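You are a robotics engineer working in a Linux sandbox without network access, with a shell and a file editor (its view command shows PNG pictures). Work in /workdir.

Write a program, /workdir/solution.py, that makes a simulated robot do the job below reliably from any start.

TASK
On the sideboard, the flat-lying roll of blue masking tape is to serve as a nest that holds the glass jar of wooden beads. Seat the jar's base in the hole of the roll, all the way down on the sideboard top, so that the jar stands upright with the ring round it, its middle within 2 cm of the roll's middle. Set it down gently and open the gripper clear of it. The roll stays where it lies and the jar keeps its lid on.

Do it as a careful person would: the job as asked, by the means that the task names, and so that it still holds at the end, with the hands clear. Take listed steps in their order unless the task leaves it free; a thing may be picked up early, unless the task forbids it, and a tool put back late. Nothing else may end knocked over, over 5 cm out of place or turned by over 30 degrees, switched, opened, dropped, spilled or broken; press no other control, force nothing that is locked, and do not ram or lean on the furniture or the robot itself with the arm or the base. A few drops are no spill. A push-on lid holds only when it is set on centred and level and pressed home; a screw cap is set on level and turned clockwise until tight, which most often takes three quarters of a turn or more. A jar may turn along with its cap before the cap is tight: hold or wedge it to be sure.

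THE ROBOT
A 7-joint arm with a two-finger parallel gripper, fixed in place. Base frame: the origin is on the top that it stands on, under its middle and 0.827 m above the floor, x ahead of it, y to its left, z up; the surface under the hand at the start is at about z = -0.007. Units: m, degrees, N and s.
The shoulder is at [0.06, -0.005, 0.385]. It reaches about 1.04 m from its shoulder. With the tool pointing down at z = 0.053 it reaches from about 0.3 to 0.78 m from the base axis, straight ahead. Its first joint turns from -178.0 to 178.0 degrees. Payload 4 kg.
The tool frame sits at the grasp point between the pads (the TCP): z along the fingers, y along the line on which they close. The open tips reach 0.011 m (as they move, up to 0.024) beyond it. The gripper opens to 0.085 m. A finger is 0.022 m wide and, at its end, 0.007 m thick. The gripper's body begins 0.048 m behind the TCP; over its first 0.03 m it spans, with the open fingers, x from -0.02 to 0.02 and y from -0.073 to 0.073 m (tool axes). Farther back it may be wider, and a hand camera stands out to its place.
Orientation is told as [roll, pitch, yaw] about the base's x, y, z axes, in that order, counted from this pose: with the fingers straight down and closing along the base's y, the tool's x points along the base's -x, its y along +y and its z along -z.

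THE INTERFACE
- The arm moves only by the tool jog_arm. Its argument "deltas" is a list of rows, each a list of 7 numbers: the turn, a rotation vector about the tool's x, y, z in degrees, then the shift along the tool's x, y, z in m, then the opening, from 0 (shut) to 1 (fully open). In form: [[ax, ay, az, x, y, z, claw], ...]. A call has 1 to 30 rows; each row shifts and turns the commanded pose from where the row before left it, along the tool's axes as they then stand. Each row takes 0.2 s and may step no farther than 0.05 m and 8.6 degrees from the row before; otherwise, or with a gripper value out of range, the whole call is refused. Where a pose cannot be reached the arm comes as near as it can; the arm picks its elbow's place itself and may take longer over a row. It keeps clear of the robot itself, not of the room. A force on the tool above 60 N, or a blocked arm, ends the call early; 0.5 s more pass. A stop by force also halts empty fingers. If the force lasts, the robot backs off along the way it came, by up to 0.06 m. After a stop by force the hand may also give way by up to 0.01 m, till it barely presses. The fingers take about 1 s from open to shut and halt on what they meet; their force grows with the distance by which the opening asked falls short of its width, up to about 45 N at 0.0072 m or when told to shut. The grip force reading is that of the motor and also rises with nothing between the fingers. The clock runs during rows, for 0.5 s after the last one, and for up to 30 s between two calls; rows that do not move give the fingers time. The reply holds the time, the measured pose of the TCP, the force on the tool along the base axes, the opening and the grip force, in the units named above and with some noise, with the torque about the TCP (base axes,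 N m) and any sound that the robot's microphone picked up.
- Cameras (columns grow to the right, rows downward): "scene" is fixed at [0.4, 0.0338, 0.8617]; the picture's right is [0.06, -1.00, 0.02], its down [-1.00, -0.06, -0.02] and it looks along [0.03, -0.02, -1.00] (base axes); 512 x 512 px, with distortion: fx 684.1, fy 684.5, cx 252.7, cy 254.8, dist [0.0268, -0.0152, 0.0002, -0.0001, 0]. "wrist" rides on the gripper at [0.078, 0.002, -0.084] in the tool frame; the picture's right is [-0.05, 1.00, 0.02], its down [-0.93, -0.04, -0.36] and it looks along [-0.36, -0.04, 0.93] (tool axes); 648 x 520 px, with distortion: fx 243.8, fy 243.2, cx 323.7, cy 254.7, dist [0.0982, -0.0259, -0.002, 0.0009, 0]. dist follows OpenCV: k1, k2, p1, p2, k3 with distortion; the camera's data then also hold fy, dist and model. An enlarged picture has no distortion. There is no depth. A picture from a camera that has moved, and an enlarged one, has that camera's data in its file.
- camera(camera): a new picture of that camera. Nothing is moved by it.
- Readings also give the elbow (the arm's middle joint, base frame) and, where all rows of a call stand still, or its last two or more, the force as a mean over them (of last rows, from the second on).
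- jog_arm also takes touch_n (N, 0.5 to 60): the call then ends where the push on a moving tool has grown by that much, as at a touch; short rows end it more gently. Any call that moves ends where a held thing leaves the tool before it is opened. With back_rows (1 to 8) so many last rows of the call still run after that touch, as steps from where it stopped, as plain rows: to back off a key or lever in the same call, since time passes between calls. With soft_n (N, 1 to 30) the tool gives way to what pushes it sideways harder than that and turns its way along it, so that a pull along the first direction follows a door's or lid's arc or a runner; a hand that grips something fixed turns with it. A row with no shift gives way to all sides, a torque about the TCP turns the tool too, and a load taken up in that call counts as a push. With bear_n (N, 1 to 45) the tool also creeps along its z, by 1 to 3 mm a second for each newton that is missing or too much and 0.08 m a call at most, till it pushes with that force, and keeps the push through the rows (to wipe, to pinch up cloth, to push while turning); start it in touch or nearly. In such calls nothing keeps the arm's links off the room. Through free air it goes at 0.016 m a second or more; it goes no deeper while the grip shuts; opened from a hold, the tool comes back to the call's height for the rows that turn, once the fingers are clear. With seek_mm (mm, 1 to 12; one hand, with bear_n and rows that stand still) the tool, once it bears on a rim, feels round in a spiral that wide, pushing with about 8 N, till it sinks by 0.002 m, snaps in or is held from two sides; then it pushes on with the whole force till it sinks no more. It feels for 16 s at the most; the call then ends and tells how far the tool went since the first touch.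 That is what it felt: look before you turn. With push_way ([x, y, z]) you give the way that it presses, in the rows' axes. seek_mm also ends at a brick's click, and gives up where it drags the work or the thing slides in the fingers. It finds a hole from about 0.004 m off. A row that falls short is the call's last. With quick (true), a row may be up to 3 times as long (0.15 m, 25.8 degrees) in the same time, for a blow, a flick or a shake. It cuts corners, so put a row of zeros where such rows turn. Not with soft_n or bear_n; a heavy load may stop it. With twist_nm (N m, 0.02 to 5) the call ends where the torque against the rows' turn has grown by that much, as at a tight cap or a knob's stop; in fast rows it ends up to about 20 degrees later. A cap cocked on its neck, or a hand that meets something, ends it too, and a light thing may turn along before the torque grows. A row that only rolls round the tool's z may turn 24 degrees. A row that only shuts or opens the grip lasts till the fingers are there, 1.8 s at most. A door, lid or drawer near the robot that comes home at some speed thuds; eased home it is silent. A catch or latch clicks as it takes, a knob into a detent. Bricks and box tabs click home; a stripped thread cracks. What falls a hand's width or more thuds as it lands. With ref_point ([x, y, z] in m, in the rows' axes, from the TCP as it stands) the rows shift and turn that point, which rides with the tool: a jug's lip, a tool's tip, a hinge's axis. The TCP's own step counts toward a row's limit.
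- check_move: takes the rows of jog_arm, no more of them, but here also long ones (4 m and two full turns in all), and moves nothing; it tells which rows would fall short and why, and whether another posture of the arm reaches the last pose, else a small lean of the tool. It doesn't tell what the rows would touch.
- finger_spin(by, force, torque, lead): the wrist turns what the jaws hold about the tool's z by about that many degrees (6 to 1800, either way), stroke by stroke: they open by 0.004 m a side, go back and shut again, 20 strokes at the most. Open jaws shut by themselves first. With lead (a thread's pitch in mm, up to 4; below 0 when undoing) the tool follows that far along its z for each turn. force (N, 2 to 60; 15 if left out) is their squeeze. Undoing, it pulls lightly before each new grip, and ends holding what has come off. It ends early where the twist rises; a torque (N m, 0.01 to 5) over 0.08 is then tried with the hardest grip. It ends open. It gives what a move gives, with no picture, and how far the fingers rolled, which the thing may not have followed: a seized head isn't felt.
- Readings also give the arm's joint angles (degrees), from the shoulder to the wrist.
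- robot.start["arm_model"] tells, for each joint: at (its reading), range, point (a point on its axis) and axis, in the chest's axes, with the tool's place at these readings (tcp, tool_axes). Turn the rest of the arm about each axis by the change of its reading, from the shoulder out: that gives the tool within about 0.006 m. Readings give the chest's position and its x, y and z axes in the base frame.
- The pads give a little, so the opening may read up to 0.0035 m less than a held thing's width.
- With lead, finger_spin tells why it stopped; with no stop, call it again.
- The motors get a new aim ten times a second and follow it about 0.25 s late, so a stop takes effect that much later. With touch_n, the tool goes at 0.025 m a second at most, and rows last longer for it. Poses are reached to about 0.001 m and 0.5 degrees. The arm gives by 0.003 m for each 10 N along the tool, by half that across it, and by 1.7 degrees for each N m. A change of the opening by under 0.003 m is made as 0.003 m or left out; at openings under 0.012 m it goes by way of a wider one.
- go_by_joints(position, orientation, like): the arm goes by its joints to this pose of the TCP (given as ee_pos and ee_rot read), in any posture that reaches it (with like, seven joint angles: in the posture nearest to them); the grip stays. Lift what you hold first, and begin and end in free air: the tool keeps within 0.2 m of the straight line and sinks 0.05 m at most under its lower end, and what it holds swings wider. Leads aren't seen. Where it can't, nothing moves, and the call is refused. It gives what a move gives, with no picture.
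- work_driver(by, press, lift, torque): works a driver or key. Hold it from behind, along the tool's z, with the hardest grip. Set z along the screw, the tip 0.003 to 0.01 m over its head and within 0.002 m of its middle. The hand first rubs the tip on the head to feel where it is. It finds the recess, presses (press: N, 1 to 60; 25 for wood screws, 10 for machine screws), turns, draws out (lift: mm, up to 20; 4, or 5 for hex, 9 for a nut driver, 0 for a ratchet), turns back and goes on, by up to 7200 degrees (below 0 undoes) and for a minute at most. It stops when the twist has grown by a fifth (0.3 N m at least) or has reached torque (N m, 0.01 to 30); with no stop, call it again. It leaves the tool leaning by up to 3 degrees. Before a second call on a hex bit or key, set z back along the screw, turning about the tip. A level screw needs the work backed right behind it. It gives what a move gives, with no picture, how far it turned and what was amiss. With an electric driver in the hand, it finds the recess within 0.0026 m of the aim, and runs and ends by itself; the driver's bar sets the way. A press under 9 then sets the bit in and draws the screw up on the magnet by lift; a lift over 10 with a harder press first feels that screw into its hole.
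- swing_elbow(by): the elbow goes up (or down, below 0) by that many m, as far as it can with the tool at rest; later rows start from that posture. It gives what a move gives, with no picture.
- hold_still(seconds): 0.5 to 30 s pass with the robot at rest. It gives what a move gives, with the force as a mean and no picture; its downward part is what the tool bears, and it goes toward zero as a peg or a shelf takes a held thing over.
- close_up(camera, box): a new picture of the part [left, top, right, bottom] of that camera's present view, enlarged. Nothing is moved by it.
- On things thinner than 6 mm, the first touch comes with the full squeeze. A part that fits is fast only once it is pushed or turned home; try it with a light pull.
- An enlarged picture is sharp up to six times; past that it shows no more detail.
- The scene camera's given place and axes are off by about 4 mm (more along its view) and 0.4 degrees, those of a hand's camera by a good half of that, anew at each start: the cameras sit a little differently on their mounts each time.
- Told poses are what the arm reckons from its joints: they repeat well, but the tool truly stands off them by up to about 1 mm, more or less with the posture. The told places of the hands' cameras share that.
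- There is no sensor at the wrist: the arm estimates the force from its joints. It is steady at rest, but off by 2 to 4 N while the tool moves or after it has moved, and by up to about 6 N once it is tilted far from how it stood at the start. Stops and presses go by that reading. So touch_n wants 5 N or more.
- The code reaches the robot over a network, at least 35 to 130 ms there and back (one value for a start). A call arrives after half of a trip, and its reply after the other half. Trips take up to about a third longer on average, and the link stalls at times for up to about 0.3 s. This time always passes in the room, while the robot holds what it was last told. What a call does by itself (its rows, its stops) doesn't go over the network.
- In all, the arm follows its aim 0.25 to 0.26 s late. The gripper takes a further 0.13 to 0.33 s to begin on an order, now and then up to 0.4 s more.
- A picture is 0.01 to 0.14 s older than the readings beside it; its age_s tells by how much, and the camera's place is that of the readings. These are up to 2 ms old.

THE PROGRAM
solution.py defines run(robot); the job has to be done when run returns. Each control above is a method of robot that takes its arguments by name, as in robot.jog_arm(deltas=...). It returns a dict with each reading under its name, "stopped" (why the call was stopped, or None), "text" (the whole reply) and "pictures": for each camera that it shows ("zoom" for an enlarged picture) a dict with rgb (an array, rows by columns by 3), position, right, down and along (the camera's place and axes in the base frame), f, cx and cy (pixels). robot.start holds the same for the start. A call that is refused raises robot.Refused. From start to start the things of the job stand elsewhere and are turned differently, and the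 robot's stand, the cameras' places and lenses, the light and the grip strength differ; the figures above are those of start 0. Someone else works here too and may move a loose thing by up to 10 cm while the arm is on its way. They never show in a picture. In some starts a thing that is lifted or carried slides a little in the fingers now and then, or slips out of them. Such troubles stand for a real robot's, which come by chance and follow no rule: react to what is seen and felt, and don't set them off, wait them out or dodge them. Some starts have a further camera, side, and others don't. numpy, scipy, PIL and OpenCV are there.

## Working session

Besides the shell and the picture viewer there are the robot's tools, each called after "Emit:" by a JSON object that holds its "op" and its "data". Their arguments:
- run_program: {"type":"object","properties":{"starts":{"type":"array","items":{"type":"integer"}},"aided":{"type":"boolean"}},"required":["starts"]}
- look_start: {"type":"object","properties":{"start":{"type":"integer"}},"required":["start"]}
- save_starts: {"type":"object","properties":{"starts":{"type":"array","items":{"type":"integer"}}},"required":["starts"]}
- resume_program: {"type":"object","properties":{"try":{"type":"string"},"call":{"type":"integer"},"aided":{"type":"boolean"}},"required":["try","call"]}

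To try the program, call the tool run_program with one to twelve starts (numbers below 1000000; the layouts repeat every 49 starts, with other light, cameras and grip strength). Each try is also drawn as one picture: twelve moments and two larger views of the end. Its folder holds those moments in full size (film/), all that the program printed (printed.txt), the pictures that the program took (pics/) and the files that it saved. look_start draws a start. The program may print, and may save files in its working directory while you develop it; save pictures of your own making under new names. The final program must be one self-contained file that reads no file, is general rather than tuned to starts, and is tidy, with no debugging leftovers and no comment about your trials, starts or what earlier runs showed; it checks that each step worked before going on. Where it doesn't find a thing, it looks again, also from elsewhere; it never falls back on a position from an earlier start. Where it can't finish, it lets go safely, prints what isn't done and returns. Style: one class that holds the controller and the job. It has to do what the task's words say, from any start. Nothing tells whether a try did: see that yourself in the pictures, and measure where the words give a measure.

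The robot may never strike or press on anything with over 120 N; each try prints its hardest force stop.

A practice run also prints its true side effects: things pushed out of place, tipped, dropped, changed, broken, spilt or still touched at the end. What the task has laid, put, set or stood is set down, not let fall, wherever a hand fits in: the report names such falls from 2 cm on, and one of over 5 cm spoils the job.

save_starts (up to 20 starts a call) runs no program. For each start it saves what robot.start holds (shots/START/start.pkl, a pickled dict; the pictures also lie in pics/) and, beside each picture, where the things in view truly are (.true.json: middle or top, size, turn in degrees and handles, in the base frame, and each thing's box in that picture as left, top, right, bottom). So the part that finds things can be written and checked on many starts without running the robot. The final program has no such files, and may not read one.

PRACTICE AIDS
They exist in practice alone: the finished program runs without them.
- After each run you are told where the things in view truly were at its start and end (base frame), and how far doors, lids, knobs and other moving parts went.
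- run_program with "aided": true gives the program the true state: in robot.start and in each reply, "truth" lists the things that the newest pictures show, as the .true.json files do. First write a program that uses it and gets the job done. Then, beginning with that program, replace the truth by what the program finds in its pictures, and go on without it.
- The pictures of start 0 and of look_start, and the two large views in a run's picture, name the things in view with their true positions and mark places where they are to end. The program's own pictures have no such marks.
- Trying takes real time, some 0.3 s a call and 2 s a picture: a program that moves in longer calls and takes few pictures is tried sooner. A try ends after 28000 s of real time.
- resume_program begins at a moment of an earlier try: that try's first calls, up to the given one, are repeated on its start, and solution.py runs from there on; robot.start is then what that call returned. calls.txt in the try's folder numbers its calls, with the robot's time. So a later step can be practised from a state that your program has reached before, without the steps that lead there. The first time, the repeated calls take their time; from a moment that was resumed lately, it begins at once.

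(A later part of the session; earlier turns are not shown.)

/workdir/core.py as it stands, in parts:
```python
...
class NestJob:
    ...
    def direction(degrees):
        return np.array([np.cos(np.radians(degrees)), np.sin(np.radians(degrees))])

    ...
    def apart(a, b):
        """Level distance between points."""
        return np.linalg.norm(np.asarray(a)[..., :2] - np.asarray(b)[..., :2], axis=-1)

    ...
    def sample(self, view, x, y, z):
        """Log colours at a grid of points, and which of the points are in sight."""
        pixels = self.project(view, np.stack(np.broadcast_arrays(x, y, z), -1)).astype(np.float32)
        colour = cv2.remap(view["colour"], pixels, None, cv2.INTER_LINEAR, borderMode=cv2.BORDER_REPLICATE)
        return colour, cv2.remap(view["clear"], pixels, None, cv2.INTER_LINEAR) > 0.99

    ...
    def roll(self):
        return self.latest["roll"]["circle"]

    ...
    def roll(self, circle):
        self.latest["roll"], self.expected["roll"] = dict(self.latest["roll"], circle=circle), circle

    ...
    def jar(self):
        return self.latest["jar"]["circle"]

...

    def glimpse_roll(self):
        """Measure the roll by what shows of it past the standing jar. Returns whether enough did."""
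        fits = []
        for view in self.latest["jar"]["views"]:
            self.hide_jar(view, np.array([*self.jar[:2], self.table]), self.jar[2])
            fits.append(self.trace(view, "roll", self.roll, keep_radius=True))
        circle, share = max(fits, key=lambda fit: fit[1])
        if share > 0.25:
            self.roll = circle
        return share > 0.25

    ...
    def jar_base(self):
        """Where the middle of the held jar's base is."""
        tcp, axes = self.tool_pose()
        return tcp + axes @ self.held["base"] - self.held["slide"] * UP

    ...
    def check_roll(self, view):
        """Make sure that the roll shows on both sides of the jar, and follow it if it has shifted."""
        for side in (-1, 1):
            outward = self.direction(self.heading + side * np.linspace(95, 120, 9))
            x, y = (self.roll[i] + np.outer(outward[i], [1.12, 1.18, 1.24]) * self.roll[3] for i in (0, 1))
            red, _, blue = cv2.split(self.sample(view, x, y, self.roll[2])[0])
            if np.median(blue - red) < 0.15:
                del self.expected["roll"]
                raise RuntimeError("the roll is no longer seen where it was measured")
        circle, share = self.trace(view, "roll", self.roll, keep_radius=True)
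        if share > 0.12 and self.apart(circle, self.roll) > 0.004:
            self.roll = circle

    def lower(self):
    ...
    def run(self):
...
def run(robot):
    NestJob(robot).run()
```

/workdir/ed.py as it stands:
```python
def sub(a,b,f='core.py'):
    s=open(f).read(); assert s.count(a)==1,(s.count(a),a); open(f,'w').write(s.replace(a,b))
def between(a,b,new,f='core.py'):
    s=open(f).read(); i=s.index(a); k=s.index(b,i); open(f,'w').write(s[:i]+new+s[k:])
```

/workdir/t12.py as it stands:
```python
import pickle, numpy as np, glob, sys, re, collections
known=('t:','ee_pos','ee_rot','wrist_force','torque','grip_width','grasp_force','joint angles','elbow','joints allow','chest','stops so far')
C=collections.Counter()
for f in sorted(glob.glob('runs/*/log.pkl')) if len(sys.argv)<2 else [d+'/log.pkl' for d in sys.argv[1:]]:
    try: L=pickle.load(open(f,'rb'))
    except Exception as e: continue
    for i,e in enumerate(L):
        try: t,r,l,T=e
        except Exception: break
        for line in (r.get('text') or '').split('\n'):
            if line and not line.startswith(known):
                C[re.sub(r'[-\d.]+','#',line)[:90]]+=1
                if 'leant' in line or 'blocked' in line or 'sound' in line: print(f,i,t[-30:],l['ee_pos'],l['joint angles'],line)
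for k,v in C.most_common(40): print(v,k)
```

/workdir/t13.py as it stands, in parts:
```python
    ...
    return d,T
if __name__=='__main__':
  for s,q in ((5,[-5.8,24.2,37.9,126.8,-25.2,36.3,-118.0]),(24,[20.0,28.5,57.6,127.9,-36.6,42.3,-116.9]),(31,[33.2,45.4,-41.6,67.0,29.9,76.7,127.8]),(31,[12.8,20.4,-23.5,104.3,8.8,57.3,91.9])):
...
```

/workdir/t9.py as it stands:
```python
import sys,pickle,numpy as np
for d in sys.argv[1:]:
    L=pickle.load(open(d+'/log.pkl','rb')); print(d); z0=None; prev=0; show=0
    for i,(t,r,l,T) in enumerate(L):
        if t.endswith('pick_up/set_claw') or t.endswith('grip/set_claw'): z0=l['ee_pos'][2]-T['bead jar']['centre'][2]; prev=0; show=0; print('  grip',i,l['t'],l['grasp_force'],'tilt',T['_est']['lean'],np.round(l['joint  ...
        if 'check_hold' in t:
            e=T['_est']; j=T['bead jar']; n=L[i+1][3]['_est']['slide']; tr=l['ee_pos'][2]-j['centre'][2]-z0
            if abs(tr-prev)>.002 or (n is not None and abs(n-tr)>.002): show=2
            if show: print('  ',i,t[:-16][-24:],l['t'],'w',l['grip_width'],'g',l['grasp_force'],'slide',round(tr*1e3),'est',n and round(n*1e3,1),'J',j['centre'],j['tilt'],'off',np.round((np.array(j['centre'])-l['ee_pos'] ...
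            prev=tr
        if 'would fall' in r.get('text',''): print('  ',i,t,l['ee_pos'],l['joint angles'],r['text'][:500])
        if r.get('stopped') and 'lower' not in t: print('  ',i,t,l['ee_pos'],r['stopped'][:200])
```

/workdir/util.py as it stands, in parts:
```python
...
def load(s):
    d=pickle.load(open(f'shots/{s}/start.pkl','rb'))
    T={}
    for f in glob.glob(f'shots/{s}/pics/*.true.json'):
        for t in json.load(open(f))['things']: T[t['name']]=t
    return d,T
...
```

Emit:
{"op": "run_program", "data": {"starts": [1,2,3,6,7,11], "aided": true}}

```text
start 1: the program ran to its end; ended at 180 s after 146 calls; force stops 0; side effects: none; picture: runs/017_start1/film.png
truly, at the start (base frame, m): bead jar middle [0.37, 0.115, 0.057], turned -15.0 degrees; sideboard top top [0.121, -0.074, -0.005], turned 180.0 degrees; lid middle [0.37, 0.115, 0.12], turned -15.0 degrees; kitchen scale tare button middle [0.36, -0.062, 0.016], slid to -0.0 (shut 0.0, open 0.002); small bowl middle [0.429, -0.149, 0.039], turned -83.0 degrees; masking tape middle [0.677, -0.003, 0.009], turned -90.0 degrees; kitchen scale middle [0.429, -0.147, 0.005], turned -173.0 degrees; notions chest top right drawer middle [0.643, -0.175, 0.152], slid to 0.0 (shut 0.0, open 0.117)
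truly, at the end (base frame, m): bead jar middle [0.677, -0.003, 0.057], turned -37.0 degrees; sideboard top top [0.121, -0.074, -0.005], turned 180.0 degrees; lid middle [0.677, -0.003, 0.12], turned -37.0 degrees; notions chest top right drawer middle [0.643, -0.175, 0.152], slid to 0.0 (shut 0.0, open 0.117); notions chest top left drawer middle [0.771, -0.175, 0.152], slid to 0.0 (shut 0.0, open 0.117); masking tape middle [0.677, -0.003, 0.009], turned -90.0 degrees; notions chest middle right drawer middle [0.643, -0.175, 0.088], slid to 0.0 (shut 0.0, open 0.117); notions chest middle [0.707, -0.181, 0.096], turned -90.0 degrees; notions chest middle left drawer middle [0.771, -0.175, 0.088], slid to 0.0 (shut 0.0, open 0.117); notions chest bottom right drawer middle [0.643, -0.175, 0.024], slid to 0.0 (shut 0.0, open 0.117); notions chest bottom left drawer middle [0.771, -0.175, 0.024], slid to 0.0 (shut 0.0, open 0.117); small bowl middle [0.429, -0.149, 0.039], turned -83.0 degrees; kitchen scale middle [0.429, -0.147, 0.005], turned -173.0 degrees; kitchen scale tare button middle [0.36, -0.062, 0.016], slid to -0.0 (shut 0.0, open 0.002)
truly, parts that move: kitchen scale tare button slides from 0 (shut) to 2 (open) mm: -0 at the start, -0 to -0 on the way, -0 at the end; notions chest top right drawer slides from 0 (shut) to 117 (open) mm: 0 at the start, 0 to 0 on the way, 0 at the end; notions chest middle right drawer slides from 0 (shut) to 117 (open) mm: 0 at the start, 0 to 0 on the way, 0 at the end; notions chest bottom right drawer slides from 0 (shut) to 117 (open) mm: 0 at the start, 0 to 0 on the way, 0 at the end; notions chest top left drawer slides from 0 (shut) to 117 (open) mm: 0 at the start, 0 to 0 on the way, 0 at the end; notions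 chest middle left drawer slides from 0 (shut) to 117 (open) mm: 0 at the start, 0 to 0 on the way, 0 at the end; notions chest bottom left drawer slides from 0 (shut) to 117 (open) mm: 0 at the start, 0 to 0 on the way, 0 at the end; top sideboard drawer slides from 0 (shut) to 328 (open) mm: 0 at the start, 0 to 0 on the way, 0 at the end
FAULT ('slip', 0.075)
loosen at 0.06867612731357284
Setback: the jar has slipped in the fingers.
Done: the jar stands in the roll, 1 mm off its middle.

start 2: the program ran to its end; ended at 193 s after 142 calls; force stops 0; side effects: none; picture: runs/017_start2/film.png
truly, at the start (base frame, m): bead jar middle [0.406, 0.031, 0.048], turned -77.0 degrees; sideboard top top [0.165, -0.088, -0.008], turned 176.0 degrees; notions chest top right drawer middle [0.605, -0.208, 0.134], slid to 0.0 (shut 0.0, open 0.106); notions chest middle right drawer middle [0.605, -0.208, 0.076], slid to 0.0 (shut 0.0, open 0.106); notions chest middle [0.662, -0.221, 0.083], turned -97.0 degrees; notions chest top left drawer middle [0.721, -0.223, 0.134], slid to 0.0 (shut 0.0, open 0.106); small bowl middle [0.393, -0.154, 0.032], turned -76.0 degrees; notions chest bottom right drawer middle [0.605, -0.208, 0.018], slid to 0.0 (shut 0.0, open 0.106); kitchen scale middle [0.392, -0.152, 0.001], turned -166.0 degrees; notions chest middle left drawer middle [0.721, -0.223, 0.076], slid to 0.0 (shut 0.0, open 0.106); lid middle [0.406, 0.031, 0.105], turned -77.0 degrees; kitchen scale tare button middle [0.32, -0.084, 0.01], slid to -0.0 (shut 0.0, open 0.002); notions chest bottom left drawer middle [0.721, -0.223, 0.018], slid to 0.0 (shut 0.0, open 0.106)
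truly, at the end (base frame, m): bead jar middle [0.697, 0.028, 0.048], turned -80.0 degrees; sideboard top top [0.165, -0.088, -0.008], turned 176.0 degrees; lid middle [0.697, 0.028, 0.105], turned -80.0 degrees; masking tape middle [0.697, 0.028, 0.004], turned -95.0 degrees; notions chest top right drawer middle [0.605, -0.208, 0.134], slid to 0.0 (shut 0.0, open 0.106); notions chest top left drawer middle [0.721, -0.223, 0.134], slid to 0.0 (shut 0.0, open 0.106); notions chest middle right drawer middle [0.605, -0.208, 0.076], slid to 0.0 (shut 0.0, open 0.106); notions chest middle [0.662, -0.221, 0.083], turned -97.0 degrees; notions chest middle left drawer middle [0.721, -0.223, 0.076], slid to 0.0 (shut 0.0, open 0.106); notions chest bottom right drawer middle [0.605, -0.208, 0.018], slid to 0.0 (shut 0.0, open 0.106); notions chest bottom left drawer middle [0.721, -0.223, 0.018], slid to 0.0 (shut 0.0, open 0.106); small bowl middle [0.393, -0.154, 0.032], turned -76.0 degrees
truly, parts that move: notions chest top right drawer slides from 0 (shut) to 106 (open) mm: 0 at the start, 0 to 0 on the way, 0 at the end; notions chest middle right drawer slides from 0 (shut) to 106 (open) mm: 0 at the start, 0 to 0 on the way, 0 at the end; notions chest top left drawer slides from 0 (shut) to 106 (open) mm: 0 at the start, 0 to 0 on the way, 0 at the end; notions chest bottom right drawer slides from 0 (shut) to 106 (open) mm: 0 at the start, 0 to 0 on the way, 0 at the end; notions chest middle left drawer slides from 0 (shut) to 106 (open) mm: 0 at the start, 0 to 0 on the way, 0 at the end; kitchen scale tare button slides from 0 (shut) to 2 (open) mm: -0 at the start, -0 to -0 on the way, -0 at the end; notions chest bottom left drawer slides from 0 (shut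) to 106 (open) mm: 0 at the start, 0 to 0 on the way, 0 at the end; top sideboard drawer slides from 0 (shut) to 298 (open) mm: 0 at the start, 0 to 0 on the way, 0 at the end
FAULT ('slip', 0.05)
loosen at 0.043160871516544456
Setback: the jar has slipped in the fingers.
Done: the jar stands in the roll, 1 mm off its middle.

start 3: the program ran to its end; ended at 201 s after 135 calls; force stops 0; side effects: none; picture: runs/017_start3/film.png
truly, at the start (base frame, m): bead jar middle [0.434, -0.006, 0.054], turned 44.0 degrees; sideboard top top [0.147, -0.111, -0.001], turned 177.0 degrees; notions chest top right drawer middle [0.609, -0.229, 0.139], slid to 0.0 (shut 0.0, open 0.105); notions chest middle right drawer middle [0.609, -0.229, 0.082], slid to 0.0 (shut 0.0, open 0.105); small bowl middle [0.437, -0.19, 0.038], turned -92.0 degrees; notions chest middle [0.667, -0.238, 0.089], turned -93.0 degrees; notions chest top left drawer middle [0.725, -0.236, 0.139], slid to 0.0 (shut 0.0, open 0.105); kitchen scale middle [0.437, -0.188, 0.007], turned 178.0 degrees; notions chest bottom right drawer middle [0.609, -0.229, 0.024], slid to 0.0 (shut 0.0, open 0.105); lid middle [0.434, -0.006, 0.111], turned 44.0 degrees; notions chest middle left drawer middle [0.725, -0.236, 0.082], slid to 0.0 (shut 0.0, open 0.105); kitchen scale tare button middle [0.387, -0.104, 0.017], slid to -0.0 (shut 0.0, open 0.002); notions chest bottom left drawer middle [0.725, -0.236, 0.024], slid to 0.0 (shut 0.0, open 0.105)
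truly, at the end (base frame, m): bead jar middle [0.726, -0.077, 0.054], turned 63.0 degrees; sideboard top top [0.147, -0.111, -0.001], turned 177.0 degrees; lid middle [0.726, -0.077, 0.111], turned 63.0 degrees; notions chest top left drawer middle [0.724, -0.236, 0.139], slid to 0.0 (shut 0.0, open 0.105); notions chest top right drawer middle [0.609, -0.229, 0.139], slid to 0.0 (shut 0.0, open 0.105); notions chest middle [0.666, -0.239, 0.089], turned -93.0 degrees; masking tape middle [0.725, -0.077, 0.011], turned -93.0 degrees; notions chest middle left drawer middle [0.724, -0.236, 0.082], slid to -0.0 (shut 0.0, open 0.105); notions chest middle right drawer middle [0.609, -0.229, 0.082], slid to 0.0 (shut 0.0, open 0.105); notions chest bottom left drawer middle [0.724, -0.236, 0.024], slid to 0.0 (shut 0.0, open 0.105); notions chest bottom right drawer middle [0.609, -0.229, 0.024], slid to 0.0 (shut 0.0, open 0.105); small bowl middle [0.437, -0.19, 0.038], turned -92.0 degrees; kitchen scale middle [0.437, -0.188, 0.007], turned 178.0 degrees; kitchen scale tare button middle [0.387, -0.104, 0.017], slid to -0.0 (shut 0.0, open 0.002)
truly, parts that move: notions chest top right drawer slides from 0 (shut) to 105 (open) mm: 0 at the start, 0 to 0 on the way, 0 at the end; notions chest middle right drawer slides from 0 (shut) to 105 (open) mm: 0 at the start, 0 to 0 on the way, 0 at the end; notions chest top left drawer slides from 0 (shut) to 105 (open) mm: 0 at the start, 0 to 0 on the way, 0 at the end; notions chest bottom right drawer slides from 0 (shut) to 105 (open) mm: 0 at the start, 0 to 0 on the way, 0 at the end; notions chest middle left drawer slides from 0 (shut) to 105 (open) mm: 0 at the start, 0 to 0 on the way, -0 at the end; kitchen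 scale tare button slides from 0 (shut) to 2 (open) mm: -0 at the start, -0 to -0 on the way, -0 at the end; notions chest bottom left drawer slides from 0 (shut) to 105 (open) mm: 0 at the start, 0 to 0 on the way, 0 at the end; top sideboard drawer slides from 0 (shut) to 295 (open) mm: 0 at the start, 0 to 0 on the way, 0 at the end
FAULT ('slip', 0.025)
Setback: the jar has slipped in the fingers.
loosen at 0.008237538224163881
Setback: the jar slipped out of the fingers.
Done: the jar stands in the roll, 2 mm off its middle.

start 6: the program ran to its end; ended at 210 s after 163 calls; force stops 0; side effects: none; picture: runs/017_start6/film.png
truly, at the start (base frame, m): bead jar middle [0.384, 0.094, 0.055], turned -8.0 degrees; sideboard top top [0.19, -0.063, -0.005], turned -176.0 degrees; lid middle [0.384, 0.094, 0.117], turned -8.0 degrees; notions chest top right drawer middle [0.703, -0.122, 0.147], slid to 0.0 (shut 0.0, open 0.114); kitchen scale tare button middle [0.424, -0.055, 0.015], slid to -0.0 (shut 0.0, open 0.002); masking tape middle [0.705, 0.13, 0.008], turned -86.0 degrees; notions chest middle right drawer middle [0.703, -0.122, 0.085], slid to 0.0 (shut 0.0, open 0.114); small bowl middle [0.49, -0.14, 0.038], turned -84.0 degrees; kitchen scale middle [0.489, -0.138, 0.005], turned -174.0 degrees; notions chest middle [0.766, -0.123, 0.093], turned -86.0 degrees; notions chest bottom right drawer middle [0.703, -0.122, 0.023], slid to 0.0 (shut 0.0, open 0.114); notions chest top left drawer middle [0.828, -0.113, 0.147], slid to 0.0 (shut 0.0, open 0.114); notions chest middle left drawer middle [0.828, -0.113, 0.085], slid to 0.0 (shut 0.0, open 0.114); notions chest bottom left drawer middle [0.828, -0.113, 0.023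], slid to 0.0 (shut 0.0, open 0.114)
truly, at the end (base frame, m): bead jar middle [0.705, 0.133, 0.055], turned -8.0 degrees; lid middle [0.705, 0.133, 0.117], turned -8.0 degrees; masking tape middle [0.705, 0.13, 0.008], turned -86.0 degrees; notions chest top right drawer middle [0.703, -0.122, 0.147], slid to 0.0 (shut 0.0, open 0.114); notions chest top left drawer middle [0.828, -0.113, 0.147], slid to 0.0 (shut 0.0, open 0.114); notions chest middle right drawer middle [0.703, -0.122, 0.085], slid to 0.0 (shut 0.0, open 0.114); notions chest middle [0.766, -0.123, 0.093], turned -86.0 degrees; notions chest middle left drawer middle [0.828, -0.113, 0.085], slid to 0.0 (shut 0.0, open 0.114); notions chest bottom right drawer middle [0.703, -0.122, 0.023], slid to 0.0 (shut 0.0, open 0.114); notions chest bottom left drawer middle [0.828, -0.113, 0.023], slid to 0.0 (shut 0.0, open 0.114); kitchen scale tare button middle [0.424, -0.055, 0.015], slid to -0.0 (shut 0.0, open 0.002); small bowl middle [0.49, -0.14, 0.038], turned -84.0 degrees; kitchen scale middle [0.489, -0.138, 0.005], turned -174.0 degrees
truly, parts that move: notions chest top right drawer slides from 0 (shut) to 114 (open) mm: 0 at the start, 0 to 0 on the way, 0 at the end; kitchen scale tare button slides from 0 (shut) to 2 (open) mm: -0 at the start, -0 to -0 on the way, -0 at the end; notions chest middle right drawer slides from 0 (shut) to 114 (open) mm: 0 at the start, 0 to 0 on the way, 0 at the end; notions chest bottom right drawer slides from 0 (shut) to 114 (open) mm: 0 at the start, 0 to 0 on the way, 0 at the end; notions chest top left drawer slides from 0 (shut) to 114 (open) mm: 0 at the start, 0 to 0 on the way, 0 at the end; notions chest middle left drawer slides from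 0 (shut) to 114 (open) mm: 0 at the start, 0 to 0 on the way, 0 at the end; notions chest bottom left drawer slides from 0 (shut) to 114 (open) mm: 0 at the start, 0 to 0 on the way, 0 at the end; top sideboard drawer slides from 0 (shut) to 319 (open) mm: 0 at the start, 0 to 0 on the way, 0 at the end
FAULT ('roll', 0.0, 0.012)
Setback: the roll is no longer seen where it was measured.
Done: the jar stands in the roll, 3 mm off its middle.

start 7: the program ran to its end; ended at 195 s after 165 calls; force stops 0; side effects: none; picture: runs/017_start7/film.png
truly, at the start (base frame, m): bead jar middle [0.343, 0.126, 0.056], turned 97.0 degrees; sideboard top top [0.188, -0.058, -0.005], turned -176.0 degrees; lid middle [0.343, 0.126, 0.119], turned 97.0 degrees; masking tape middle [0.639, 0.144, 0.009], turned -86.0 degrees; kitchen scale tare button middle [0.356, -0.012, 0.016], slid to -0.0 (shut 0.0, open 0.002); small bowl middle [0.426, -0.096, 0.039], turned -82.0 degrees; notions chest top right drawer middle [0.694, -0.12, 0.15], slid to 0.0 (shut 0.0, open 0.116); kitchen scale middle [0.426, -0.094, 0.005], turned -172.0 degrees; notions chest middle right drawer middle [0.694, -0.12, 0.087], slid to 0.0 (shut 0.0, open 0.116); notions chest middle [0.758, -0.117, 0.095], turned -82.0 degrees; notions chest bottom right drawer middle [0.694, -0.12, 0.023], slid to 0.0 (shut 0.0, open 0.116); notions chest top left drawer middle [0.821, -0.102, 0.15], slid to 0.0 (shut 0.0, open 0.116)
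truly, at the end (base frame, m): bead jar middle [0.639, 0.144, 0.056], turned 87.0 degrees; sideboard top top [0.188, -0.058, -0.005], turned -176.0 degrees; lid middle [0.639, 0.144, 0.119], turned 87.0 degrees; masking tape middle [0.639, 0.144, 0.009], turned -86.0 degrees; notions chest top right drawer middle [0.694, -0.12, 0.15], slid to 0.0 (shut 0.0, open 0.116); notions chest middle right drawer middle [0.694, -0.12, 0.087], slid to 0.0 (shut 0.0, open 0.116); notions chest top left drawer middle [0.821, -0.102, 0.15], slid to 0.0 (shut 0.0, open 0.116); notions chest middle [0.758, -0.117, 0.095], turned -82.0 degrees; notions chest middle left drawer middle [0.821, -0.102, 0.087], slid to 0.0 (shut 0.0, open 0.116); notions chest bottom right drawer middle [0.694, -0.12, 0.023], slid to 0.0 (shut 0.0, open 0.116); small bowl middle [0.426, -0.096, 0.039], turned -82.0 degrees; kitchen scale tare button middle [0.356, -0.012, 0.016], slid to -0.0 (shut 0.0, open 0.002); notions chest bottom left drawer middle [0.821, -0.102, 0.023], slid to 0.0 (shut 0.0, open 0.116); kitchen scale middle [0.426, -0.094, 0.005], turned -172.0 degrees
truly, parts that move: kitchen scale tare button slides from 0 (shut) to 2 (open) mm: -0 at the start, -0 to -0 on the way, -0 at the end; notions chest top right drawer slides from 0 (shut) to 116 (open) mm: 0 at the start, 0 to 0 on the way, 0 at the end; notions chest middle right drawer slides from 0 (shut) to 116 (open) mm: 0 at the start, 0 to 0 on the way, 0 at the end; notions chest bottom right drawer slides from 0 (shut) to 116 (open) mm: 0 at the start, 0 to 0 on the way, 0 at the end; notions chest top left drawer slides from 0 (shut) to 116 (open) mm: 0 at the start, 0 to 0 on the way, 0 at the end; notions chest middle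 left drawer slides from 0 (shut) to 116 (open) mm: 0 at the start, 0 to 0 on the way, 0 at the end; notions chest bottom left drawer slides from 0 (shut) to 116 (open) mm: 0 at the start, 0 to 0 on the way, 0 at the end; top sideboard drawer slides from 0 (shut) to 325 (open) mm: 0 at the start, 0 to 0 on the way, 0 at the end
FAULT ('roll', 0.02, 0.0)
Setback: the roll is no longer seen where it was measured.
Done: the jar stands in the roll, 0 mm off its middle.

start 11: the program ran to its end; ended at 101 s after 72 calls; force stops 0; side effects: none; picture: runs/017_start11/film.png
truly, at the start (base frame, m): bead jar middle [0.553, 0.032, 0.053], turned -82.0 degrees; sideboard top top [0.144, -0.087, -0.003], turned 175.0 degrees; lid middle [0.553, 0.032, 0.111], turned -82.0 degrees; kitchen scale tare button middle [0.368, -0.093, 0.016], slid to -0.0 (shut 0.0, open 0.002); masking tape middle [0.69, -0.035, 0.009], turned -95.0 degrees
truly, at the end (base frame, m): bead jar middle [0.692, -0.039, 0.053], turned -87.0 degrees; sideboard top top [0.144, -0.087, -0.003], turned 175.0 degrees; lid middle [0.692, -0.039, 0.111], turned -87.0 degrees; notions chest top right drawer middle [0.609, -0.222, 0.139], slid to 0.0 (shut 0.0, open 0.107); notions chest top left drawer middle [0.726, -0.234, 0.139], slid to 0.0 (shut 0.0, open 0.107); masking tape middle [0.691, -0.037, 0.009], turned -95.0 degrees; notions chest middle right drawer middle [0.609, -0.222, 0.081], slid to 0.0 (shut 0.0, open 0.107); notions chest middle [0.667, -0.234, 0.088], turned -95.0 degrees; notions chest middle left drawer middle [0.726, -0.234, 0.081], slid to 0.0 (shut 0.0, open 0.107); notions chest bottom right drawer middle [0.609, -0.222, 0.023], slid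 to 0.0 (shut 0.0, open 0.107); notions chest bottom left drawer middle [0.726, -0.234, 0.023], slid to 0.0 (shut 0.0, open 0.107); small bowl middle [0.413, -0.183, 0.037], turned -95.0 degrees; kitchen scale tare button middle [0.368, -0.093, 0.016], slid to -0.0 (shut 0.0, open 0.002); kitchen scale middle [0.413, -0.181, 0.006], turned 175.0 degrees
truly, parts that move: kitchen scale tare button slides from 0 (shut) to 2 (open) mm: -0 at the start, -0 to -0 on the way, -0 at the end; notions chest top right drawer slides from 0 (shut) to 107 (open) mm: 0 at the start, 0 to 0 on the way, 0 at the end; notions chest middle right drawer slides from 0 (shut) to 107 (open) mm: 0 at the start, 0 to 0 on the way, 0 at the end; notions chest top left drawer slides from 0 (shut) to 107 (open) mm: 0 at the start, 0 to 0 on the way, 0 at the end; notions chest bottom right drawer slides from 0 (shut) to 107 (open) mm: 0 at the start, 0 to 0 on the way, 0 at the end; notions chest middle left drawer slides from 0 (shut) to 107 (open) mm: 0 at the start, 0 to 0 on the way, 0 at the end; notions chest bottom left drawer slides from 0 (shut) to 107 (open) mm: 0 at the start, 0 to 0 on the way, 0 at the end; left sideboard door turns from 0 (shut) to 108 (open) degrees: 0 at the start, 0 to 0 on the way, 0 at the end
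FAULT ('jar', 0.004, 0.005)
Done: the jar stands in the roll, 3 mm off its middle.
```

```bash
cd /workdir && python t12.py runs/017_* && python t9.py runs/017_* && python - <<'E'
import pickle,numpy as np
L=pickle.load(open('runs/017_start3/log.pkl','rb'))
for i,(t,r,l,T) in enumerate(L):
    if 84<=i<=125 and not (t.endswith('look') and 'survey' in t): print(i,t[-34:],l['t'],l['ee_pos'],l['ee_rot'],l['wrist_force'],l['grip_width'],T['bead jar']['centre'],T['bead jar']['tilt'],T['masking tape']['centre'][:2],T['notions chest']['centre'][:2])
E
```

```text
383 taken
26 every row is in reach
25 mean force: [#, #, #]
10 stopped in row #: the force on the tool changed by as much as was asked; the commanded pos
runs/017_start1
  grip 33 54.4 85.1 tilt 72.0 [  79   80    9  111 -124  -59   -3]
   49 ry/keep_aloft/keep_aloft 66.7 w 0.0745 g 84.9 slide 14 est 14.3 J [0.612, 0.023, 0.083] 1 off [ 0.6 -1.5]
   51 ry/keep_aloft/keep_aloft 67.9 w 0.0745 g 85.2 slide 14 est 14.1 J [0.612, 0.023, 0.095] 1 off [ 0.8 -1.9]
  grip 105 139.0 85.5 tilt 72.0 [  43   81    8   84 -115  -70   18]
runs/017_start11
  grip 33 55.6 50.8 tilt 72.0 [  45   81    9   86 -116  -69   16]
runs/017_start2
  grip 33 63.2 20.6 tilt 72.0 [  61   81    9  107 -123  -60   -2]
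   51 ry/keep_aloft/keep_aloft 76.8 w 0.0672 g 21.1 slide 14 est 14.5 J [0.653, 0.032, 0.072] 0 off [-0.5  1.2]
   53 ry/keep_aloft/keep_aloft 76.8 w 0.0672 g 21.1 slide 14 est 14.5 J [0.653, 0.032, 0.072] 0 off [-0.5  1.2]
  grip 105 151.8 20.6 tilt 72.0 [  42   83    9   80 -115  -70   20]
runs/017_start3
  grip 33 63.0 28.3 tilt 72.0 [  53   80   10  105 -122  -61    1]
   38 ry/keep_aloft/keep_aloft 65.5 w 0.0668 g 27.9 slide 23 est 23.4 J [0.433, -0.005, 0.066] 0 off [ 1.3 -3. ]
   40 attempt/stand_down/lower 68.0 w 0.0668 g 27.8 slide 24 est None J [0.433, -0.005, 0.054] 0 off [ 0.8 -2.6]
  grip 80 133.7 27.6 tilt 72.0 [  53   80   10  105 -122  -60    1]
runs/017_start6
  grip 33 60.2 56.2 tilt 72.0 [  74   80   10  109 -124  -59   -2]
  grip 121 163.0 56.2 tilt 72.0 [  73   80    8  109 -123  -60   -3]
runs/017_start7
  grip 33 54.0 38.7 tilt 72.0 [  84   80    9  113 -126  -58   -5]
  grip 122 151.5 39.2 tilt 72.0 [  84   80    8  112 -125  -58   -6]
84 arry/keep_aloft/keep_aloft/go/move 136.3 [0.4314, -0.0016, 0.0867] [-0.2, 71.9, 109.2] [1.1, -0.7, -1.1] 0.0668 [0.433, -0.006, 0.091] 0 [0.742, -0.087] [0.667, -0.238]
85 p_aloft/keep_aloft/check_hold/look 136.3 [0.4314, -0.0016, 0.0867] [-0.2, 71.9, 109.2] [1.1, -0.7, -1.1] 0.0668 [0.433, -0.006, 0.091] 0 [0.742, -0.087] [0.667, -0.238]
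86 attempt/seat/carry/go/move 138.8 [0.5474, -0.0324, 0.0861] [0.1, 71.9, 109.2] [1.0, -0.8, -1.5] 0.0668 [0.549, -0.037, 0.091] 0 [0.742, -0.087] [0.667, -0.238]
87 p_aloft/keep_aloft/check_hold/look 138.8 [0.5474, -0.0324, 0.0861] [0.1, 71.9, 109.2] [1.0, -0.8, -1.5] 0.0668 [0.549, -0.036, 0.091] 0 [0.742, -0.087] [0.667, -0.238]
88 attempt/seat/carry/go/move 140.3 [0.5856, -0.043, 0.0851] [0.1, 71.9, 108.7] [1.0, 0.0, -1.5] 0.0668 [0.587, -0.047, 0.09] 0 [0.742, -0.087] [0.667, -0.238]
89 p_aloft/keep_aloft/check_hold/look 140.3 [0.5856, -0.043, 0.0851] [0.1, 71.9, 108.7] [1.0, 0.0, -1.5] 0.0668 [0.587, -0.047, 0.09] 0 [0.742, -0.087] [0.667, -0.238]
90 attempt/seat/carry/go/move 142.3 [0.65, -0.0595, 0.0862] [0.1, 71.9, 108.7] [3.4, -1.8, -0.8] 0.0668 [0.652, -0.064, 0.091] 0 [0.742, -0.087] [0.667, -0.238]
91 p_aloft/keep_aloft/check_hold/look 142.3 [0.65, -0.0595, 0.0862] [0.1, 71.9, 108.7] [3.4, -1.8, -0.8] 0.0668 [0.651, -0.064, 0.09] 0 [0.742, -0.087] [0.667, -0.238]
92 attempt/seat/carry/go/move 143.6 [0.665, -0.0646, 0.0857] [0.2, 71.9, 108.2] [3.5, 0.0, -0.1] 0.0668 [0.667, -0.069, 0.09] 0 [0.742, -0.087] [0.667, -0.238]
93 p_aloft/keep_aloft/check_hold/look 143.6 [0.665, -0.0646, 0.0857] [0.2, 71.9, 108.2] [3.5, 0.0, -0.1] 0.0668 [0.667, -0.068, 0.09] 0 [0.742, -0.087] [0.667, -0.238]
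94 attempt/seat/carry/go/move 145.0 [0.6818, -0.0688, 0.0855] [0.3, 71.9, 108.4] [2.8, -0.9, -0.4] 0.0668 [0.683, -0.073, 0.09] 0 [0.742, -0.087] [0.667, -0.238]
95 p_aloft/keep_aloft/check_hold/look 145.0 [0.6818, -0.0688, 0.0855] [0.3, 71.9, 108.4] [2.8, -0.9, -0.4] 0.0668 [0.684, -0.073, 0.09] 0 [0.742, -0.087] [0.667, -0.238]
96 attempt/seat/carry/go/move 146.3 [0.6984, -0.0731, 0.085] [0.2, 71.9, 108.2] [1.5, -0.2, -1.7] 0.0668 [0.7, -0.077, 0.09] 0 [0.742, -0.087] [0.667, -0.238]
97 p_aloft/keep_aloft/check_hold/look 146.3 [0.6984, -0.0731, 0.085] [0.2, 71.9, 108.2] [1.5, -0.2, -1.7] 0.0668 [0.7, -0.077, 0.09] 0 [0.742, -0.087] [0.667, -0.238]
98 attempt/seat/carry/go/move 147.6 [0.7143, -0.0768, 0.0853] [0.3, 71.9, 108.4] [2.5, -0.6, -1.6] 0.0668 [0.716, -0.081, 0.09] 0 [0.742, -0.087] [0.667, -0.238]
99 p_aloft/keep_aloft/check_hold/look 147.6 [0.7143, -0.0768, 0.0853] [0.3, 71.9, 108.4] [2.5, -0.6, -1.6] 0.0668 [0.716, -0.081, 0.09] 0 [0.742, -0.087] [0.667, -0.238]
100 attempt/seat/carry/go/move 149.6 [0.7314, -0.0806, 0.0861] [0.2, 71.9, 108.2] [1.1, -0.9, -2.4] 0.0668 [0.733, -0.085, 0.091] 0 [0.742, -0.087] [0.667, -0.238]
101 attempt/seat/carry/keep_aloft 152.1 [0.7334, -0.0768, 0.0877] [-0.3, 72.1, 108.1] [3.2, 4.6, 1.8] 0.056 [0.742, -0.103, 0.06] 28 [0.732, -0.087] [0.666, -0.239]
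102 attempt/let_go/set_claw 155.3 [0.7324, -0.0777, 0.0869] [-0.2, 72.0, 107.7] [2.9, 0.2, 0.3] 0.0851 [0.726, -0.077, 0.054] 0 [0.725, -0.077] [0.666, -0.239]
103 attempt/let_go/move 157.1 [0.7105, -0.0189, 0.1075] [-0.3, 72.0, 107.7] [1.6, 0.9, 0.9] 0.0851 [0.726, -0.077, 0.054] 0 [0.725, -0.077] [0.666, -0.239]
104 attempt/let_go/rise/move 159.2 [0.7105, -0.0194, 0.24] [0.4, 54.9, 108.4] [2.2, -0.5, 0.0] 0.0851 [0.726, -0.077, 0.054] 0 [0.725, -0.077] [0.666, -0.239]
105 ttempt/take_stock/look_around/look 159.2 [0.7105, -0.0194, 0.24] [0.4, 54.9, 108.4] [2.2, -0.5, 0.0] 0.0851 [0.726, -0.077, 0.054] 0 [0.725, -0.077] [0.666, -0.239]
106 ttempt/take_stock/look_around/look 159.2 [0.7105, -0.0194, 0.24] [0.4, 54.9, 108.4] [2.2, -0.5, 0.0] 0.0851 [0.726, -0.077, 0.054] 0 [0.725, -0.077] [0.666, -0.239]
107 ttempt/take_stock/look_around/look 159.2 [0.7105, -0.0194, 0.24] [0.4, 54.9, 108.4] [2.2, -0.5, 0.0] 0.0851 [0.726, -0.077, 0.054] 0 [0.725, -0.077] [0.666, -0.239]
108 pt/take_stock/locate/survey/travel 163.1 [0.9499, 0.0839, 0.3617] [-26.9, 64.9, 139.9] [1.6, -1.0, 1.8] 0.0851 [0.726, -0.077, 0.054] 0 [0.725, -0.077] [0.666, -0.239]
109 pt/take_stock/locate/survey/travel 166.4 [0.8955, 0.158, 0.3449] [6.7, 49.6, -143.3] [0.4, -0.5, 1.2] 0.0851 [0.726, -0.077, 0.054] 0 [0.725, -0.077] [0.666, -0.239]
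110 pt/take_stock/locate/survey/travel 169.8 [0.6806, -0.0471, 0.3005] [-0.2, 0.1, -126.9] [0.9, 1.1, 0.9] 0.0851 [0.726, -0.077, 0.054] 0 [0.725, -0.077] [0.666, -0.239]
112 pt/take_stock/locate/survey/travel 171.9 [0.6902, -0.1102, 0.2998] [0.0, 0.0, -127.0] [1.9, 2.6, -2.0] 0.0851 [0.726, -0.077, 0.054] 0 [0.725, -0.077] [0.666, -0.239]
114 pt/take_stock/locate/survey/travel 178.2 [0.6895, -0.1108, 0.2996] [-0.1, 0.0, -37.0] [0.9, 0.9, 0.0] 0.0851 [0.726, -0.077, 0.054] 0 [0.725, -0.077] [0.666, -0.239]
116 pt/take_stock/locate/survey/travel 180.4 [0.6809, -0.0463, 0.3] [-0.1, 0.0, -37.0] [0.4, -0.1, -0.4] 0.0851 [0.726, -0.077, 0.054] 0 [0.725, -0.077] [0.666, -0.239]
118 pt/take_stock/locate/survey/travel 182.2 [0.6806, -0.0502, 0.2998] [-0.1, 0.0, -37.1] [1.4, 1.0, -0.7] 0.0851 [0.726, -0.077, 0.054] 0 [0.725, -0.077] [0.666, -0.239]
120 pt/take_stock/locate/survey/travel 183.6 [0.69, -0.1143, 0.3] [0.0, 0.1, -37.0] [2.3, 0.2, -0.9] 0.0851 [0.726, -0.077, 0.054] 0 [0.725, -0.077] [0.666, -0.239]
122 pt/take_stock/locate/survey/travel 189.2 [0.6897, -0.1138, 0.3004] [-0.2, 0.0, -127.3] [0.2, 1.3, -0.8] 0.0851 [0.726, -0.077, 0.054] 0 [0.725, -0.077] [0.666, -0.239]
124 pt/take_stock/locate/survey/travel 190.5 [0.6805, -0.0494, 0.3008] [0.0, -0.1, -127.3] [0.7, 1.6, 0.0] 0.0851 [0.726, -0.077, 0.054] 0 [0.725, -0.077] [0.666, -0.239]
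```

View /workdir/runs/017_start3/film.png

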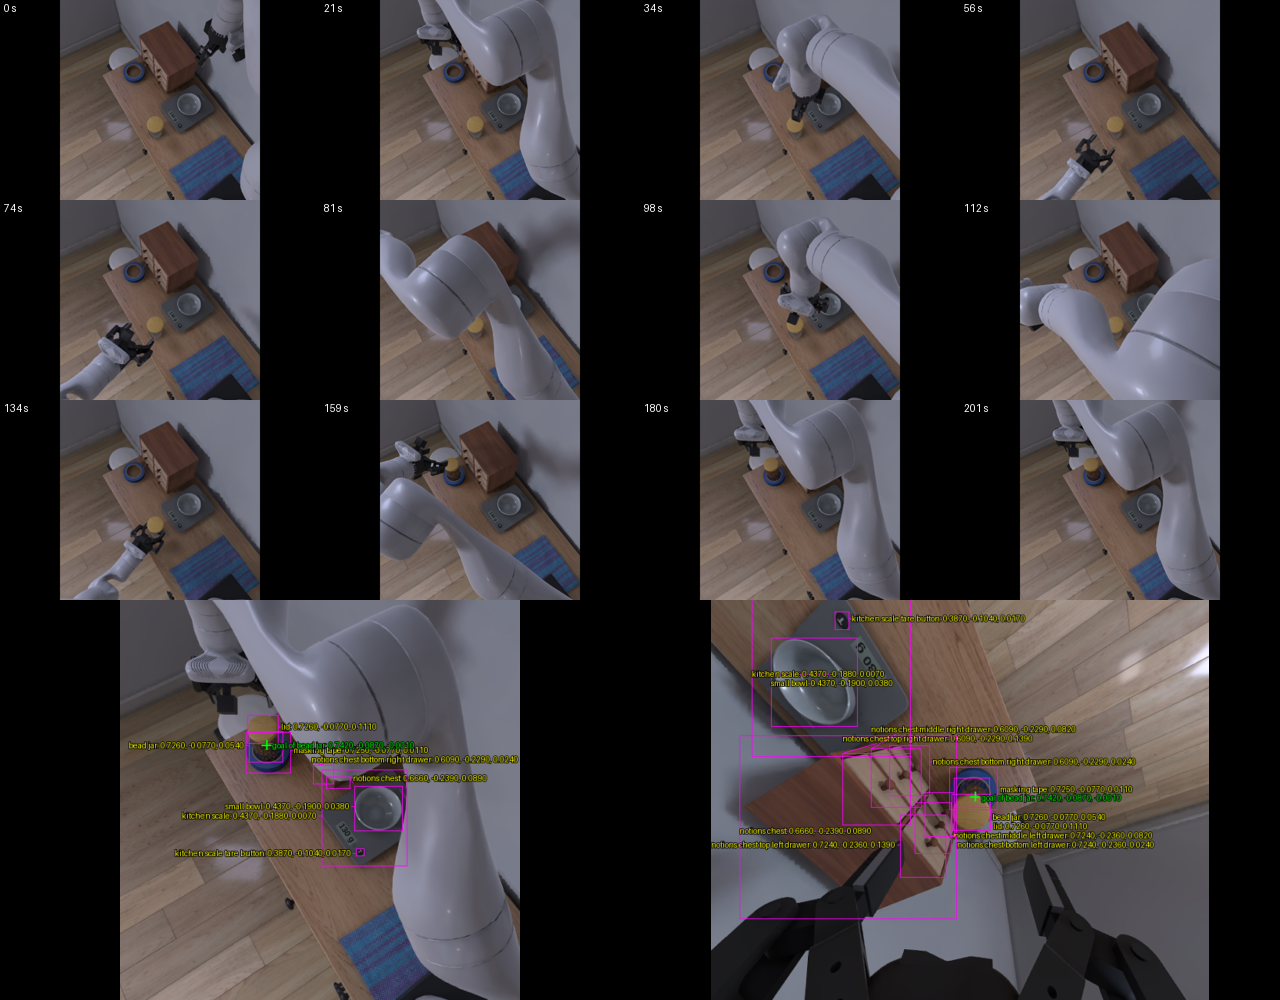

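```bash
cd /workdir && cat > t14.py <<'E'
import pickle,numpy as np,sys
np.set_printoptions(precision=1,suppress=True,linewidth=200)
for d in sys.argv[1:]:
    L=pickle.load(open(d+'/log.pkl','rb'))
    for i,(t,r,l,T) in enumerate(L):
        e=T.get('_est')
        if t.endswith('pick_up/set_claw'):
            J=L[i-1][3]['bead jar']; R=T['masking tape']; tab=R['centre'][2]-R['size'][2]/2
            print(d[5:],i,'jar',(e['jar'][:2]-J['centre'][:2])*1e3,'roll',(e['roll'][:2]-R['centre'][:2])*1e3,'rolltop',round((e['roll'][2]-tab-R['size'][2])*1e3,1),'table',round((e['table']-tab)*1e3,1))
        if t.endswith('seat/lower/move'):
            p=L[i-1]; print('      before lower: off',(np.array(p[3]['bead jar']['centre'])-p[3]['masking tape']['centre'])[:2]*1e3,'after',(np.array(T['bead jar']['centre'])-T['masking tape']['centre'])[:2]*1e3,'roll est',(e['roll'][:2]-T['masking tape']['centre'][:2])*1e3,'F',l['wrist_force'],'stop',bool(r['stopped']),'tilt',T['bead jar']['tilt'])
E
python t14.py runs/01[4567]_*
```

```text
014_start0 31 jar [0.  0.5] roll [0.6 0.1] rolltop -0.3 table -0.5
      before lower: off [ 1. -1.] after [ 1. -1.] roll est [0.6 0.1] F [2.0, 0.6, 0.9] stop True tilt 0
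014_start17 30 jar [-0.   0.6] roll [ 0.2 -0.6] rolltop -0.9 table -1.0
      before lower: off [ 0. -1.] after [ 1. -1.] roll est [ 0.2 -0.6] F [-0.6, -4.3, 0.6] stop True tilt 0
014_start21 35 jar [0.1 0.4] roll [0.5 0.2] rolltop 3.5 table 3.0
      before lower: off [0. 0.] after [0. 0.] roll est [0.5 0.2] F [0.9, 1.3, -0.4] stop True tilt 0
014_start23 31 jar [-0.   0.4] roll [0.4 0.7] rolltop 3.7 table 3.9
      before lower: off [1. 1.] after [1. 0.] roll est [0.4 0.7] F [0.8, 0.2, 3.4] stop True tilt 0
014_start5 34 jar [-0.1 -0.2] roll [-0.1 -0.6] rolltop -2.3 table -2.2
      before lower: off [0. 0.] after [ 1. -1.] roll est [-0.1 -0.6] F [-6.0, -0.4, -3.0] stop True tilt 0
014_start9 35 jar [-0. -0.] roll [ 0.4 -1. ] rolltop 1.7 table 1.9
      before lower: off [ 0. -1.] after [0. 0.] roll est [ 0.4 -1. ] F [2.1, -5.4, 2.8] stop True tilt 0
015_start24 34 jar [-0.4 -0.4] roll [-0.9 -0.8] rolltop 2.1 table 2.5
      before lower: off [-1. -1.] after [0. 0.] roll est [-0.9 -0.8] F [1.1, 0.5, 6.2] stop True tilt 0
015_start26 33 jar [0.5 0.6] roll [ 0.4 -0.2] rolltop 4.4 table 5.1
      before lower: off [1. 0.] after [1. 0.] roll est [ 0.4 -0.2] F [-0.8, -2.2, -0.3] stop True tilt 0
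015_start27 33 jar [-0.1  0.1] roll [-0.   0.7] rolltop -0.3 table -0.8
      before lower: off [-1.  1.] after [0. 1.] roll est [-0.   0.7] F [-1.9, -0.8, 0.4] stop True tilt 0
015_start32 32 jar [-0.1  0.7] roll [-0.4  0.3] rolltop -1.5 table -0.8
      before lower: off [-1.  0.] after [-1.  0.] roll est [-0.4  0.3] F [0.9, 1.7, 1.4] stop True tilt 0
015_start33 32 jar [-0.1  0.9] roll [0.1 1.5] rolltop -4.9 table -4.4
      before lower: off [ 0. -4.] after [ 1. -2.] roll est [ 0.5 -1.6] F [3.9, -4.6, -2.9] stop True tilt 0
015_start34 32 jar [0.9 0.6] roll [0.5 0.2] rolltop -2.6 table -3.7
      before lower: off [1. 0.] after [1. 1.] roll est [0.5 0.2] F [2.8, -1.5, 1.1] stop True tilt 0
016_start24 34 jar [-0.4 -0.5] roll [-50.8 -40.8] rolltop 3.1 table 4.1
016_start24 115 jar [-0.  -0.8] roll [-0.8 -0.7] rolltop 3.3 table 4.1
      before lower: off [-1.  0.] after [0. 0.] roll est [-0.8 -0.7] F [1.0, 1.5, 5.8] stop True tilt 0
016_start5 63 jar [ 0.1 -0. ] roll [-0.  -0.7] rolltop -2.2 table -1.6
      before lower: off [ 1. -1.] after [1. 0.] roll est [-0.  -0.7] F [-4.9, -0.4, -1.9] stop True tilt 0
017_start1 33 jar [-0.5  0.9] roll [0.4 0.6] rolltop 0.4 table 1.4
017_start1 105 jar [0.  1.2] roll [0.2 0.7] rolltop 0.6 table 0.4
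      before lower: off [0. 0.] after [0. 0.] roll est [0.2 0.7] F [2.4, 4.2, -2.9] stop True tilt 0
017_start11 33 jar [5.3 5.5] roll [ 0.6 -0.1] rolltop -0.1 table -0.9
      before lower: off [ 3. -5.] after [ 2. -2.] roll est [-0.4  1.9] F [-1.8, -1.2, -2.3] stop True tilt 0
017_start2 33 jar [-0.1  0.2] roll [-0.3 -1.2] rolltop -2.0 table -2.8
017_start2 105 jar [-0.2  0.2] roll [-0.7 -1.2] rolltop -2.4 table -3.2
      before lower: off [ 0. -1.] after [0. 0.] roll est [-0.7 -1.2] F [1.9, -2.4, 0.6] stop True tilt 0
017_start3 33 jar [-0.7  1. ] roll [-1.5  0.5] rolltop -3.5 table -2.8
017_start3 80 jar [-0.6  0.7] roll [-1.6  0.5] rolltop -3.4 table -3.4
017_start6 33 jar [-0.1  0.1] roll [ 0.7 11.5] rolltop -1.6 table -0.6
017_start6 121 jar [-0.3 -0.1] roll [ 0.7 -0.4] rolltop -3.0 table -2.5
      before lower: off [-1.  2.] after [0. 3.] roll est [ 0.7 -0.4] F [-1.9, 0.7, 3.3] stop True tilt 0
017_start7 33 jar [ 1.  -0.3] roll [20.9 -0.8] rolltop 1.9 table 2.3
017_start7 122 jar [1.  0.5] roll [ 0.8 -0.6] rolltop 1.6 table -0.3
      before lower: off [0. 0.] after [0. 0.] roll est [ 0.8 -0.6] F [-2.0, -3.1, 1.2] stop True tilt 0
```

```bash
cd /workdir && cp core.py core_side2.py && python - <<'E'
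from ed import *
sub('''        circle, share = self.trace(view, "roll", self.roll, keep_radius=True)
        if share > 0.12 and self.apart(circle, self.roll) > 0.004:
            self.roll = circle
''','')
sub('"""Make sure that the roll shows on both sides of the jar, and follow it if it has shifted."""','"""Make sure that the roll still shows on both sides of the jar."""')
E
cat > t15.py <<'E'
import pickle,numpy as np,sys,importlib,io,contextlib,cv2
from multiprocessing import Pool
np.set_printoptions(precision=2,suppress=True,linewidth=200)
M=importlib.import_module(sys.argv[1])
class Rep:
    class Refused(Exception): pass
    def __init__(s,L): s.start=L[0][1]; s.it=iter(L[1:])
    def __getattr__(s,n): return lambda **k: next(s.it)[1]
def one(d):
    L=pickle.load(open(d+'/log.pkl','rb')); D=dict(find=[],cj=[],ch=[],share=[],blue=[],w=[],gl=[])
    class J(M.NestJob):
        def trace(s,*a,**k):
            r=super().trace(*a,**k); s.sh=r[1]
            if sys._getframe(1).f_code.co_name=='glimpse_roll': D['gl'].append(r[1])
            return r
        def find(s,v,n,m,span,*a):
            r=super().find(v,n,m,span,*a)
            if span<.2: D['find'].append(r[0])
            return r
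        def sight_lid(s,v,m,dp):
            r=super().sight_lid(v,m,dp); D['share'].append(s.sh)
            D['cj' if dp<.01 else 'ch'].append(99 if r is None else s.apart(r,m)*1e3)
            if dp<.01 and s.claw==0: D['w'].append((s.state['grip_width']-2*s.jar[3])*1e3)
            return r
        def check_roll(s,view):
            for side in (-1, 1):
                outward = s.direction(s.heading + side * np.linspace(95, 120, 9))
                x, y = (s.roll[i] + np.outer(outward[i], [1.12, 1.18, 1.24]) * s.roll[3] for i in (0, 1))
                red, _, blue = cv2.split(s.sample(view, x, y, s.roll[2])[0]); D['blue'].append(np.median(blue-red))
            super().check_roll(view)
        def lower(s):
            r=super().lower(); D.setdefault('low',[]).append((s.jar_base()[2]-s.table)*1e3); return r
    j=J(Rep(L))
    try:
        with contextlib.redirect_stdout(io.StringIO()): j.run()
    except Exception as e: print('ERR',repr(e))
    zs=[x['circle'][2] for x in j.surveys if x['name']=='jar']
    A=np.array
    return f"{d[5:]:12} find {np.sort(D['find'])[:3]} check_jar {A(D['cj']).round(1)} hold max {max(D['ch']):.1f} share min {min(D['share']):.2f} blue {A(D['blue'])} w {A(D['w']).round(1)} low {A(D['low']).round(1)} glimpse {max(D['gl']):.2f} dz {(zs[-1]-zs[0])*1e3:.1f}"
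if __name__=='__main__':
    with Pool(4) as p:
        for r in p.imap(one,sys.argv[2:]): print(r)
E
OMP_NUM_THREADS=1 python t15.py core_side1 runs/01[45]_*
```

```text
014_start0   find [0.91 0.92 0.92] check_jar [0.9 1.8 3.5 2.4 1.1 0.5] hold max 0.9 share min 0.76 blue [0.55 0.38] w [0.9] low [0.3] glimpse 0.50 dz -0.2
014_start17  find [0.91 0.93 0.94] check_jar [0.9 0.2 1.3 1.  1.1 1.3] hold max 0.5 share min 0.69 blue [1.05 0.85] w [-0.8] low [0.] glimpse 0.51 dz -0.7
014_start21  find [0.8  0.8  0.85] check_jar [2.3 2.9 2.6 2.2 2.2 1.9] hold max 0.7 share min 0.78 blue [0.67 0.33] w [0.3] low [0.1] glimpse 0.49 dz 2.3
014_start23  find [0.87 0.88 0.92] check_jar [3.3 4.1 6.5 5.7 3.8 3.5] hold max 0.6 share min 0.71 blue [1.07 0.79] w [-0.9] low [-0.5] glimpse 0.53 dz -0.4
014_start5   find [0.89 0.91 0.92] check_jar [2.  2.8 1.4 1.7 2.  2. ] hold max 0.4 share min 0.80 blue [0.87 0.56] w [-0.3] low [0.2] glimpse 0.53 dz 0.1
014_start9   find [0.91 0.94 0.95] check_jar [1.8 1.8 4.4 3.9 1.3 1.3] hold max 1.0 share min 0.57 blue [0.75 0.59] w [-0.4] low [0.2] glimpse 0.51 dz -0.2
015_start24  find [0.86 0.88 0.91] check_jar [1.3 1.5 2.1 1.9 2.1 2. ] hold max 0.3 share min 0.82 blue [0.93 0.76] w [-0.] low [0.2] glimpse 0.52 dz -0.9
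015_start26  find [0.92 0.92 0.93] check_jar [2.7 3.  3.5 3.2 3.3 3.2] hold max 0.5 share min 0.82 blue [1.14 0.89] w [-0.7] low [0.1] glimpse 0.53 dz -0.2
015_start27  find [0.82 0.91 0.91] check_jar [0.9 2.2 2.5 2.3 1.3 1.5] hold max 1.4 share min 0.78 blue [1.01 0.79] w [0.2] low [0.1] glimpse 0.50 dz -1.0
015_start32  find [0.8  0.81 0.81] check_jar [1.5 0.6 1.2 0.9 1.  0.9] hold max 0.7 share min 0.74 blue [0.7  0.48] w [-0.5] low [0.6] glimpse 0.45 dz -0.5
015_start33  find [0.86 0.87 0.88] check_jar [3.4 4.5 2.9 2.7 3.4 3.5] hold max 1.2 share min 0.71 blue [0.88 0.75] w [-0.7] low [0.3] glimpse 0.54 dz 0.5
015_start34  find [0.83 0.86 0.89] check_jar [1.5 1.7 1.9 2.7 2.2 1.7] hold max 1.8 share min 0.53 blue [0.92 0.73] w [-0.6] low [0.1] glimpse 0.52 dz 0.4
```

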